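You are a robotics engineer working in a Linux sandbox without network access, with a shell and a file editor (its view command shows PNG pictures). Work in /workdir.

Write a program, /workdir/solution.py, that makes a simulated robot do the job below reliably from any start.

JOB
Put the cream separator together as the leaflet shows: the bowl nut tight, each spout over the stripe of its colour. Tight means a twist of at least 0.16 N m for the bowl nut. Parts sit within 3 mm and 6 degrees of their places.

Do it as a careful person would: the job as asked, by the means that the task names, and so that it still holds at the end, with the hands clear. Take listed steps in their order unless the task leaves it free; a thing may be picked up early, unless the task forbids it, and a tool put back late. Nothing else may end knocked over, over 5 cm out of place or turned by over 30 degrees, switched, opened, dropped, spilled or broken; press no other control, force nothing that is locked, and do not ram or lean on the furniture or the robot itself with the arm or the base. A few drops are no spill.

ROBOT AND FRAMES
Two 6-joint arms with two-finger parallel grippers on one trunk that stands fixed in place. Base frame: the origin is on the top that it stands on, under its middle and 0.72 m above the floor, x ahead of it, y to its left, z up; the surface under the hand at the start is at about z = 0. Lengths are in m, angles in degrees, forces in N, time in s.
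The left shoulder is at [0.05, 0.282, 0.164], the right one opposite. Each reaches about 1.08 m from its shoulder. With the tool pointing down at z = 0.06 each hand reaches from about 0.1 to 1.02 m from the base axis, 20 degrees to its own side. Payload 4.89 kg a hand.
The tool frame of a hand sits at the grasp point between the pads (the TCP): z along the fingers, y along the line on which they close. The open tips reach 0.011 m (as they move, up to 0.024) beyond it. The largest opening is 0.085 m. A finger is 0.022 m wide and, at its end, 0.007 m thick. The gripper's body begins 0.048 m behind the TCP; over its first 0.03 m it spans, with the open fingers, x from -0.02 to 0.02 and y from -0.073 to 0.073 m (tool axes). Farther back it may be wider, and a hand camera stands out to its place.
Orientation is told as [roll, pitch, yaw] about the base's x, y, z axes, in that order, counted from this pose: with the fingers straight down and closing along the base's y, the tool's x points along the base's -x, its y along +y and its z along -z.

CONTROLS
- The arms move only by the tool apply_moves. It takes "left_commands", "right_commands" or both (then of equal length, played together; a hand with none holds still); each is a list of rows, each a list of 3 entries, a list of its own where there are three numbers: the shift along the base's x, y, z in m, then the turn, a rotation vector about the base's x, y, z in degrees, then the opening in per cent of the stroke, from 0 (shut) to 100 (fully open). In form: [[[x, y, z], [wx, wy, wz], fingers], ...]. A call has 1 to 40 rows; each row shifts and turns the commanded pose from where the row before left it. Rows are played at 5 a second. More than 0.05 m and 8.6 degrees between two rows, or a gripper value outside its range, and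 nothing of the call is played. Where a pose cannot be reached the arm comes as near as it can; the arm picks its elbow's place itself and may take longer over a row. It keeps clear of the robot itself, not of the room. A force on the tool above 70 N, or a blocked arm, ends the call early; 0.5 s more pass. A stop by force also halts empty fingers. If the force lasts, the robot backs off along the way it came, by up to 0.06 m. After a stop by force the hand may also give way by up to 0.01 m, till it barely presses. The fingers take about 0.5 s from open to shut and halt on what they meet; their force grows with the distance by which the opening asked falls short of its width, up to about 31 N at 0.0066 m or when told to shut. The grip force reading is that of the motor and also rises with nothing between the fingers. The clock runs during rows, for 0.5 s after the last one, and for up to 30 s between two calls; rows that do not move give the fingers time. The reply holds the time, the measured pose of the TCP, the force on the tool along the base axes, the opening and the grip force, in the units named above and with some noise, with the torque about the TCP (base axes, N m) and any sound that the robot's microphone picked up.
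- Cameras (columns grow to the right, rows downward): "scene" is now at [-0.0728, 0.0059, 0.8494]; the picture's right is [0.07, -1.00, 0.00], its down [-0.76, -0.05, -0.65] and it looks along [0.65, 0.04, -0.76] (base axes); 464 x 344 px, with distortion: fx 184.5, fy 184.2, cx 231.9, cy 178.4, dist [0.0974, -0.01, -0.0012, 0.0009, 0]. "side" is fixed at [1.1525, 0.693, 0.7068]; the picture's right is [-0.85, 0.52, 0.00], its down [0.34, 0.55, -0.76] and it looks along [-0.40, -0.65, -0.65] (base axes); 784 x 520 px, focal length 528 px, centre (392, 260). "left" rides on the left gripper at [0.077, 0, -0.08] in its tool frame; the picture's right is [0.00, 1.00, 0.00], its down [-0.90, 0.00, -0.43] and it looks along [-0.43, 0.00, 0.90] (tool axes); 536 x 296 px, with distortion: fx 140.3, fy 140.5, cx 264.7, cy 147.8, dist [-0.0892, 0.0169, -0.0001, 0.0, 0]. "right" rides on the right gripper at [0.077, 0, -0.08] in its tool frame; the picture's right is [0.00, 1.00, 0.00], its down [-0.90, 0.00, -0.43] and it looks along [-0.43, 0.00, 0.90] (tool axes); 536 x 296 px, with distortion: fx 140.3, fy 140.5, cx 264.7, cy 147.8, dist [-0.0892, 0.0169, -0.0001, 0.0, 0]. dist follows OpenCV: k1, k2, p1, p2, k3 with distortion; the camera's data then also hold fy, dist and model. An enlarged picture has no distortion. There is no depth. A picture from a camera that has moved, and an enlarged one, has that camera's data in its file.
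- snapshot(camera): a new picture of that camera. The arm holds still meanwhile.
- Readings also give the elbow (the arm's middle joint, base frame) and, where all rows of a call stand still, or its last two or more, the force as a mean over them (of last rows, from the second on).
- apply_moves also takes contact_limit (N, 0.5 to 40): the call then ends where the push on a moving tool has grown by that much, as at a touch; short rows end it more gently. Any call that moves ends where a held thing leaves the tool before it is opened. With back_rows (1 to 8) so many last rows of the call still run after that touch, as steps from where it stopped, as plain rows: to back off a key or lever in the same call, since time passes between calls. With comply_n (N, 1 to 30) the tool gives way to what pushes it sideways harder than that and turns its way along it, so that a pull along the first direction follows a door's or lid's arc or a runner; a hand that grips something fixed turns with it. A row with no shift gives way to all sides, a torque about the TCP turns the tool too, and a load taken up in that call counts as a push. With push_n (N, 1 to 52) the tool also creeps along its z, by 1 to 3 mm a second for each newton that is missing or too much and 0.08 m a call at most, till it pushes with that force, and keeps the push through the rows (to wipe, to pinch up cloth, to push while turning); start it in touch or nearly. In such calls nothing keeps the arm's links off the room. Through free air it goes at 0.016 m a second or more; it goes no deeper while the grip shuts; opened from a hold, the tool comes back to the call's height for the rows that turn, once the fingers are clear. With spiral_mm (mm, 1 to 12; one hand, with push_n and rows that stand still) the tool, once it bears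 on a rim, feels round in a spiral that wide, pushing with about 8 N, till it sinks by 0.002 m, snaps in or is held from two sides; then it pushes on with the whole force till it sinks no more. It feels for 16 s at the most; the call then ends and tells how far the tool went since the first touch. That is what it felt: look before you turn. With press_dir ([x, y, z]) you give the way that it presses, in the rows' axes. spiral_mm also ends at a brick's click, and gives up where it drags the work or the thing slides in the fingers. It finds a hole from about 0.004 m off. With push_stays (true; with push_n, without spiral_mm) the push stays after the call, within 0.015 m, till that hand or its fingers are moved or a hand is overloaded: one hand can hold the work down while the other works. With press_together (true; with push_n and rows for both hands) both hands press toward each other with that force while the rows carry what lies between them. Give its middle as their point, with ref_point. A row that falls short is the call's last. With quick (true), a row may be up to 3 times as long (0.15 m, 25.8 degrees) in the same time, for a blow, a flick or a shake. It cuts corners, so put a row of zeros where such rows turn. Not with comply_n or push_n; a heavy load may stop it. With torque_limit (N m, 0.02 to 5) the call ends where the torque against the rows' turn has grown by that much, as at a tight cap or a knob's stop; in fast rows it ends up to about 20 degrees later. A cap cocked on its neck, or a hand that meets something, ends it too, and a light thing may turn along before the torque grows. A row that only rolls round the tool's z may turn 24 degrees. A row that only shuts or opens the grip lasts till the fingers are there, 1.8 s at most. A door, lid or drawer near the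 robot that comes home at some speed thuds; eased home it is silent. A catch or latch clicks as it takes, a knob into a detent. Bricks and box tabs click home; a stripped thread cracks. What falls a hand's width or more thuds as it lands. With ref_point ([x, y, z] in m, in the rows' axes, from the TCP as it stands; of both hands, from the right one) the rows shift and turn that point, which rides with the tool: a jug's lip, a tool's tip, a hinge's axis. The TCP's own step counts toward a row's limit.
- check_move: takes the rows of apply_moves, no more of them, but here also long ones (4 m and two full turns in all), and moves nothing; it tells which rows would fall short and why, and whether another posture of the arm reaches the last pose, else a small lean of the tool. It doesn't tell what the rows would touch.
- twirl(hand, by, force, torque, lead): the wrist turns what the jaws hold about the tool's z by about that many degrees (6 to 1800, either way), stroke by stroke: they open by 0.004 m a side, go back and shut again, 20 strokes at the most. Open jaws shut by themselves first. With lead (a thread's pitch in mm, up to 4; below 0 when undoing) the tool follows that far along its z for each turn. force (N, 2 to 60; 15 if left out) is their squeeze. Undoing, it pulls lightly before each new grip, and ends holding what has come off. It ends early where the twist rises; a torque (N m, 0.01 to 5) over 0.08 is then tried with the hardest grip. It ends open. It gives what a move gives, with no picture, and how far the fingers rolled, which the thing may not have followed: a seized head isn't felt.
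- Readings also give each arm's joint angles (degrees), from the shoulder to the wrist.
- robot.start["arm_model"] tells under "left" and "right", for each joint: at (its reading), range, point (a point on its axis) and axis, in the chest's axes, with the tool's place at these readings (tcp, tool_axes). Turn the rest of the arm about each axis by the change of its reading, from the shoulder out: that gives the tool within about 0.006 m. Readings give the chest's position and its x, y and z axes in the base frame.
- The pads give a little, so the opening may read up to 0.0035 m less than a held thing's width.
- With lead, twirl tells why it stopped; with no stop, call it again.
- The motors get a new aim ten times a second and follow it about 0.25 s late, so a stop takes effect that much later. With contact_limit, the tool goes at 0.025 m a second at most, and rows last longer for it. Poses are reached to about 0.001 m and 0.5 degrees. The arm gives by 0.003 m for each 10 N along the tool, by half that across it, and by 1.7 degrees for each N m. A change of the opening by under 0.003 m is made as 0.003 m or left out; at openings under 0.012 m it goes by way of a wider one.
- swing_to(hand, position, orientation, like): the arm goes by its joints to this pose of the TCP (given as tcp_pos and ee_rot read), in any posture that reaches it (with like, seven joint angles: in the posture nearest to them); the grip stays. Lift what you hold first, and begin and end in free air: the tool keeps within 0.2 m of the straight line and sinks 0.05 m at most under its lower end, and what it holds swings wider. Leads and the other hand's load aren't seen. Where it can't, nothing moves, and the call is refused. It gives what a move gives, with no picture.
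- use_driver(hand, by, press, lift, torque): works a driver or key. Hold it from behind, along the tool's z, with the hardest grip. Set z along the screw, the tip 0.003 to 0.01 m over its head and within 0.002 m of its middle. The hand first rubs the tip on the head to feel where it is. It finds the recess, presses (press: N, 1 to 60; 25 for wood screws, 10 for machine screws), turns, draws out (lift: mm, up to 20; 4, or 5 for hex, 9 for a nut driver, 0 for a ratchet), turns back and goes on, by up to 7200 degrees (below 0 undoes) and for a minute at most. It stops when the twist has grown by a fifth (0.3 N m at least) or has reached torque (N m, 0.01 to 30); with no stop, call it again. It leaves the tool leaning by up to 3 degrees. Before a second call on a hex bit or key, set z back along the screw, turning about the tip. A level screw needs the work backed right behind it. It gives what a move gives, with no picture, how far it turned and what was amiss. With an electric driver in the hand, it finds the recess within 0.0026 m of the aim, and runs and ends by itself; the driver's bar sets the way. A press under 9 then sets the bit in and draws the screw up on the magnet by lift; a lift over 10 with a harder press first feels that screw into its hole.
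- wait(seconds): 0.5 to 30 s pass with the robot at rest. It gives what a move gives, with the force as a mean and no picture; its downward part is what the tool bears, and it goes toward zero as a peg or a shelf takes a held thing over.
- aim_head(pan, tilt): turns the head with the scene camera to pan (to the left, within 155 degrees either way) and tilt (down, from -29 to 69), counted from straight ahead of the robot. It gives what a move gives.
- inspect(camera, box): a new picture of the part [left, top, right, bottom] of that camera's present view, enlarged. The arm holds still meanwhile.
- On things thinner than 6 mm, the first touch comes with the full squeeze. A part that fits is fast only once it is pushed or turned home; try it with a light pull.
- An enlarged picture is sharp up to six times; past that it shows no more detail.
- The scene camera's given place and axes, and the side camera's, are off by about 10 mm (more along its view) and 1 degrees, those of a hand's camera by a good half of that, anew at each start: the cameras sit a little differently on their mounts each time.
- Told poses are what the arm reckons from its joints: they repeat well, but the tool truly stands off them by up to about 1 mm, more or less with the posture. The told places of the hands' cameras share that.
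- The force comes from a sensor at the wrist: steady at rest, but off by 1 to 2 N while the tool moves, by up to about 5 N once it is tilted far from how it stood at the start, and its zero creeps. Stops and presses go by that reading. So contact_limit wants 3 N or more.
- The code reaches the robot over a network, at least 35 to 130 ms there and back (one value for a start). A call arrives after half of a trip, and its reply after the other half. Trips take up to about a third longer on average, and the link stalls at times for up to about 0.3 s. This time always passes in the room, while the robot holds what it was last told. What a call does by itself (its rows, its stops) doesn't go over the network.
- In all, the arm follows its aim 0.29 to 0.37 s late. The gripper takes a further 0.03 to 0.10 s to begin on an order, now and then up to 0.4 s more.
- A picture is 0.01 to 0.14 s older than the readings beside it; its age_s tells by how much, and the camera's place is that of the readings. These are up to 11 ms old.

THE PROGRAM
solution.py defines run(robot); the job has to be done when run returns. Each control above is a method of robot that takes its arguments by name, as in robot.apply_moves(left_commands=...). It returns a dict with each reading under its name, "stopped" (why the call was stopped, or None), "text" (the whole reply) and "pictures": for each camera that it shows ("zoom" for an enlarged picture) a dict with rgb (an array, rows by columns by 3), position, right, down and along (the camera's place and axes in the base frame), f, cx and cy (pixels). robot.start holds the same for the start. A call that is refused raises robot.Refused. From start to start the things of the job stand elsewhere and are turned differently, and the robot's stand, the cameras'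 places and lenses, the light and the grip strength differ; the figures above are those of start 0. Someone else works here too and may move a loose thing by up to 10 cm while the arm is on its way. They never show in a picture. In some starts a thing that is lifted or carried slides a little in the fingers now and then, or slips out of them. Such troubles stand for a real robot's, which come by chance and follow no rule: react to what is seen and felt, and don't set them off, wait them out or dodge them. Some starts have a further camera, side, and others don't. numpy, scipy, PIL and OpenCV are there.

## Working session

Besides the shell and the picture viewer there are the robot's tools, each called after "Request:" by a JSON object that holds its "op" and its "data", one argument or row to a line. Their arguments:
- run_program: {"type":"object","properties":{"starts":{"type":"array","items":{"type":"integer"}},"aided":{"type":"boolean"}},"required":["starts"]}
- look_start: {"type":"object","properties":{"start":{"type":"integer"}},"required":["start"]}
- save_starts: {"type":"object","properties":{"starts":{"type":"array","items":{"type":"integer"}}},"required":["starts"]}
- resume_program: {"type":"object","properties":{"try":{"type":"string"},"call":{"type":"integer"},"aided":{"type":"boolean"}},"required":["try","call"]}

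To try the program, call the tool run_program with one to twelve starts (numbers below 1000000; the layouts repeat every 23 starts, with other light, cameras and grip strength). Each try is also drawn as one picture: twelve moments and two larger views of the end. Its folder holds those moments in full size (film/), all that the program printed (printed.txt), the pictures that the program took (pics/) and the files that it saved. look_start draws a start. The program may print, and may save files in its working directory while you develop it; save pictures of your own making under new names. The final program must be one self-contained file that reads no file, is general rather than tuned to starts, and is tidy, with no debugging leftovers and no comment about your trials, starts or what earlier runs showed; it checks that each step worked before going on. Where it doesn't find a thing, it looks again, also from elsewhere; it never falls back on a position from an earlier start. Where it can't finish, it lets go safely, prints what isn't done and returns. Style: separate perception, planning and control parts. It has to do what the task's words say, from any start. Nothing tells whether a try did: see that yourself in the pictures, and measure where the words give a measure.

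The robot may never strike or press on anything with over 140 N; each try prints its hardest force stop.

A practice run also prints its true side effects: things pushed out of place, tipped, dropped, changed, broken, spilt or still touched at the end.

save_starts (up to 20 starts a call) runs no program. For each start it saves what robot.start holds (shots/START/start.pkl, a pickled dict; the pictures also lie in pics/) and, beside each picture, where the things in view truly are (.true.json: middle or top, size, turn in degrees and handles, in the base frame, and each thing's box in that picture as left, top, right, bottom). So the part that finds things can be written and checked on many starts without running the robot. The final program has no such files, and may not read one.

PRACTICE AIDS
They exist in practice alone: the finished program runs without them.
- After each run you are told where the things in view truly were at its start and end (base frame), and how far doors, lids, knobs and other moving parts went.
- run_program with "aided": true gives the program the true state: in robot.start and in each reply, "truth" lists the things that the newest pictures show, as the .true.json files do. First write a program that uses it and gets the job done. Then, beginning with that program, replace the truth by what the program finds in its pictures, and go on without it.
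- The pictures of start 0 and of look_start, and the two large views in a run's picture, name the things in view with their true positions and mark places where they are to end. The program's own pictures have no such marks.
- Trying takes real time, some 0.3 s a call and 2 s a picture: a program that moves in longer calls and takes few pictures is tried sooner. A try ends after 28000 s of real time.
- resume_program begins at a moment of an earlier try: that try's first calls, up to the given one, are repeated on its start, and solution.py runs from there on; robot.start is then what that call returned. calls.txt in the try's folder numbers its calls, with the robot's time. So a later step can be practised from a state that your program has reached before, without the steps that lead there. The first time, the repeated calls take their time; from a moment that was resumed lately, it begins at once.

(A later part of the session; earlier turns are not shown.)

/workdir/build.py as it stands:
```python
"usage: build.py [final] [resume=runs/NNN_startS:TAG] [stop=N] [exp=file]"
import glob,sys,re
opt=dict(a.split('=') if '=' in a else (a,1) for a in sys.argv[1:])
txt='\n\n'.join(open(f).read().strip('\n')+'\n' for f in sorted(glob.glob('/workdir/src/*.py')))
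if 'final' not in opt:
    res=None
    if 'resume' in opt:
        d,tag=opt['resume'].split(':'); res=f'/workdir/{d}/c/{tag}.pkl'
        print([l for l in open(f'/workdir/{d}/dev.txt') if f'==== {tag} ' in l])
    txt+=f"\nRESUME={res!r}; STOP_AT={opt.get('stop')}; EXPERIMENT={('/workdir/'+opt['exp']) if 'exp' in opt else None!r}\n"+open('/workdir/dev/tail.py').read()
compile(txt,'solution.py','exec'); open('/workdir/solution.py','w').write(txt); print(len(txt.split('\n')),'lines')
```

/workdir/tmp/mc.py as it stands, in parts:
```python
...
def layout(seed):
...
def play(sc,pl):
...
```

```bash
cd /workdir && cut -c1-170 tmp/mc0.txt tmp/mc1.txt | head -50; cp solution.py tmp/solution_v2_final.py
cat > tmp/j3.py <<'EOF'
exec(open('/workdir/tmp/mc.py').read())
import signal
rows=[l for f in ('mc0','mc1') for l in open(f'/workdir/tmp/{f}.txt') if ' ok [' in l]
rows=sorted(rows,key=lambda l:int(l.split()[-1][:-1]))[int(sys.argv[1])::2]
for l in rows:
    seed=int(l.split()[0]); run,sc,pl=layout(seed); t=time.process_time()
    try: res,out=play(sc,pl)
    except Exception: res,out='CRASH '+traceback.format_exc()[-400:],[]
    print(seed,run,res,' '.join(out),f'{time.process_time()-t:.0f}s','| before:',l.strip()[:140],flush=True)
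EOF
export OMP_NUM_THREADS=1 OPENBLAS_NUM_THREADS=1
timeout 200 python3 tmp/j3.py 0 > tmp/j3_0.txt 2>&1 &
timeout 200 python3 tmp/j3.py 1 > tmp/j3_1.txt 2>&1 &
wait; echo ----; cat tmp/j3_0.txt tmp/j3_1.txt
```

```text
0 027_start87 [ 0.77 -0.21] ok [14: yellow l y121>30 p-10] [14: float r y54>96 p20] [14: stopper r y-39>90 p-3] 64s
2 027_start87 [ 0.77 -0.21] FAIL at 13 bowl nut: no hand can take it from where it is  44s
4 031_start74 [ 0.72 -0.06] ok  53s
6 027_start79 [ 0.72 -0.11] ok [15: stopper r y-62>-90 p-16] 84s
8 032_start92 [ 0.72 -0.01] ok  57s
10 031_start74 [ 0.72 -0.06] ok  56s
12 024_start61 [ 0.77 -0.21] ok [13: bowl r y150>0 p12] [14: float r y30>60 p20] 54s
14 032_start48 [ 0.72 -0.11] ok [1: bowl r y0>0 p-0] [14: stopper l y-121>-90 p-6] 75s
16 027_start80 [ 0.72 -0.11] ok [1: rubber r y75>75 p-48] 66s
18 032_start86 [ 0.72 -0.16] ok [1: bowl r y0>0 p-0] 80s
20 032_start86 [ 0.72 -0.16] ok [1: bowl r y-30>-30 p10] [14: stopper l y-67>-179 p5] 80s
22 031_start74 [ 0.72 -0.06] ok [1: bowl r y0>0 p-0] 62s
24 032_start77 [ 0.72 -0.06] ok [13: bowl r y15>-15 p12] 57s
26 027_start87 [ 0.77 -0.21] ok [14: float r y45>60 p20] [14: stopper r y66>0 p-0] 49s
28 024_start61 [ 0.77 -0.21] ok [13: bowl r y0>0 p12] [14: yellow l y129>75 p-30] 55s
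30 031_start70 [ 0.77 -0.21] ok [14: yellow l y92>15 p-20] [14: float r y0>0 p20] [14: stopper r y-72>-89 p-25] 71s
32 027_start87 [ 0.77 -0.21] ok [14: milk r y15>15 p-0] [14: float r y30>-90 p20] 49s
34 031_start70 [ 0.77 -0.21] ok [14: float r y-30>-45 p20] [14: milk r y60>60 p18] [14: stopper r y12>-91 p-4] 55s
36 032_start77 [ 0.72 -0.06] ok [1: bowl r y0>0 p-0] [14: stopper l y-156>-90 p-10] 62s
38 027_start73 [ 0.72 -0.11] ok [14: stopper l y-39>-89 p11] 63s
40 024_start59 [ 0.72 -0.01] ok [13: bowl r y30>30 p12] [14: stopper l y-112>89 p-5] 60s
42 031_start70 [ 0.77 -0.21] ok [13: bowl r y45>45 p12] [14: float r y45>60 p20] [14: milk r y45>45 p18] 50s
44 032_start92 [ 0.72 -0.01] ok [14: stopper r y-81>89 p-5] 51s
46 027_start80 [ 0.72 -0.11] ok [1: rubber r y75>75 p-48] 62s
48 032_start48 [ 0.72 -0.11] ok [1: rubber r y75>75 p-48] 68s
50 027_start83 [ 0.72 -0.11] ok [14: stopper r y-22>90 p0] 60s
52 032_start88 [ 0.77 -0.21] ok [13: bowl r y45>45 p12] [14: float r y45>75 p20] [14: stopper l y12>-91 p4] 52s
54 032_start76 [ 0.72 -0.06] ok [1: bowl r y0>0 p-0] [13: bowl r y30>30 p12] [14: float r y45>45 p10] [14: stopper l y88>1 p-5] 72s
56 032_start77 [ 0.72 -0.06] ok  57s
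58 027_start80 [ 0.72 -0.11] ok [1: rubber r y75>75 p-48] [14: stopper r y-10>90 p0] 71s
60 024_start49 [ 0.72 -0.06] ok [1: bowl r y0>0 p-0] [14: stopper r y-29>90 p4] 71s
62 027_start79 [ 0.72 -0.11] ok  64s
64 027_start80 [ 0.72 -0.11] ok [1: bowl r y0>0 p-0] 76s
66 032_start86 [ 0.72 -0.16] ok [1: bowl r y0>0 p-0] [13: bowl r y90>75 p24] 93s
68 027_start79 [ 0.72 -0.11] ok  65s
70 024_start61 [ 0.77 -0.21] ok [14: float r y15>60 p20] [14: stopper l y-136>-180 p5] 52s
72 032_start88 [ 0.77 -0.21] ok [14: float r y45>75 p20] 54s
74 024_start49 [ 0.72 -0.06] ok [1: bowl r y0>0 p-0] 74s
76 024_start59 [ 0.72 -0.01] ok [13: bowl r y15>15 p12] 63s
78 031_start74 [ 0.72 -0.06] ok  57s
80 032_start86 [ 0.72 -0.16] ok [1: bowl r y0>0 p-0] [14: stopper l y-7>-180 p12] 84s
82 032_start92 [ 0.72 -0.01] ok [13: bowl l y-165>0 p12] [14: stopper r y122>90 p-25] 66s
1 027_start79 [ 0.72 -0.11] ok [1: bowl r y0>0 p-0] 77s
3 027_start83 [ 0.72 -0.11] ok [1: bowl r y0>0 p-0] 72s
5 032_start92 [ 0.72 -0.01] ok  55s
7 032_start88 [ 0.77 -0.21] ok [14: stopper r y4>90 p11] [14: yellow l y32>-15 p20] [14: float r y45>45 p20] 64s
9 027_start78 [ 0.77 -0.21] ok [14: float r y0>-75 p20] [14: stopper l y34>0 p5] 59s
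11 032_start48 [ 0.72 -0.11] ok [1: rubber r y75>75 p-48] [14: stopper r y-34>-90 p-18] 72s
13 032_start86 [ 0.72 -0.16] ok [1: bowl r y-30>-30 p10] 77s
----
26 027_start87 ok [14: float r y45>60 p20] [14: stopper r y66>0 p-0] 56s | before: 26 027_start87 [ 0.77 -0.21] ok [14: float r y45>60 p20] [14: stopper r y66>0 p-0] 49s
42 031_start70 ok [13: bowl r y45>45 p12] [14: float r y45>60 p20] [14: milk r y45>45 p18] 57s | before: 42 031_start70 [ 0.77 -0.21] ok [13: bowl r y45>45 p12] [14: float r y45>60 p20] [14: milk r y45>45 p18] 50s
52 032_start88 ok [13: bowl r y45>45 p12] [14: float r y45>75 p20] [14: stopper l y12>-91 p4] 60s | before: 52 032_start88 [ 0.77 -0.21] ok [13: bowl r y45>45 p12] [14: float r y45>75 p20] [14: stopper l y12>-91 p4] 52s
32 027_start87 ok [14: milk r y15>15 p-0] [14: float r y30>-90 p20] 55s | before: 32 027_start87 [ 0.77 -0.21] ok [14: milk r y15>15 p-0] [14: float r y30>-90 p20] 49s
44 032_start92 ok [14: stopper r y-81>89 p-5] 58s | before: 44 032_start92 [ 0.72 -0.01] ok [14: stopper r y-81>89 p-5] 51s
70 024_start61 ok [14: float r y15>60 p20] [14: stopper l y-136>-180 p5] 55s | before: 70 024_start61 [ 0.77 -0.21] ok [14: float r y15>60 p20] [14: stopper l y-136>-180 p5] 52s
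```

```bash
cd /workdir && cp -r src tmp/src_bak11 && python3 build.py final && python3 -m py_compile solution.py && echo compiled
echo "longest line: $(awk '{ if (length($0)>m) m=length($0) } END {print m}' solution.py)"
(python3 -m pyflakes solution.py 2>&1 | head -5)
echo "-- leftovers:"; grep -nE "truth|pickle|[^_a-z]open\(|RESUME|STOP_AT|imwrite|np\.(load|save)|/workdir|TODO|start ?[0-9]+" solution.py
echo "-- prints:"; grep -n "print(" solution.py
echo "-- imports:"; grep -nE "^(import|from) " solution.py
echo "-- diff to tested version:"; diff tmp/solution_v2_final.py solution.py | grep -c '^[<>]'
cd /tmp && python3 -c "
import importlib.util,sys
s=importlib.util.spec_from_file_location('solution','/workdir/solution.py'); m=importlib.util.module_from_spec(s); sys.modules['solution']=m; s.loader.exec_module(m); print('run defined:',callable(m.run))"
pgrep -af "tmp/j[0-9].py"
```

```text
2460 lines
compiled
longest line: 130
python3.13: No module named pyflakes
-- leftovers:
-- prints:
2380:                print(f"{task}: {trouble}")
2443:            print(f"withdrawing the hands: {trouble}")
2448:        print(f"Not done: {'; '.join(dict.fromkeys(undone))}." if undone else "The separator is together.")
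2456:        print(f"Giving up: {trouble}")
-- imports:
10:import heapq
11:from contextlib import suppress
12:from copy import copy
13:from dataclasses import dataclass, field, replace
14:from functools import cached_property, lru_cache
15:from itertools import permutations, product
17:import cv2
18:import numpy as np
19:from scipy.spatial.transform import Rotation
-- diff to tested version:
29
run defined: True
```

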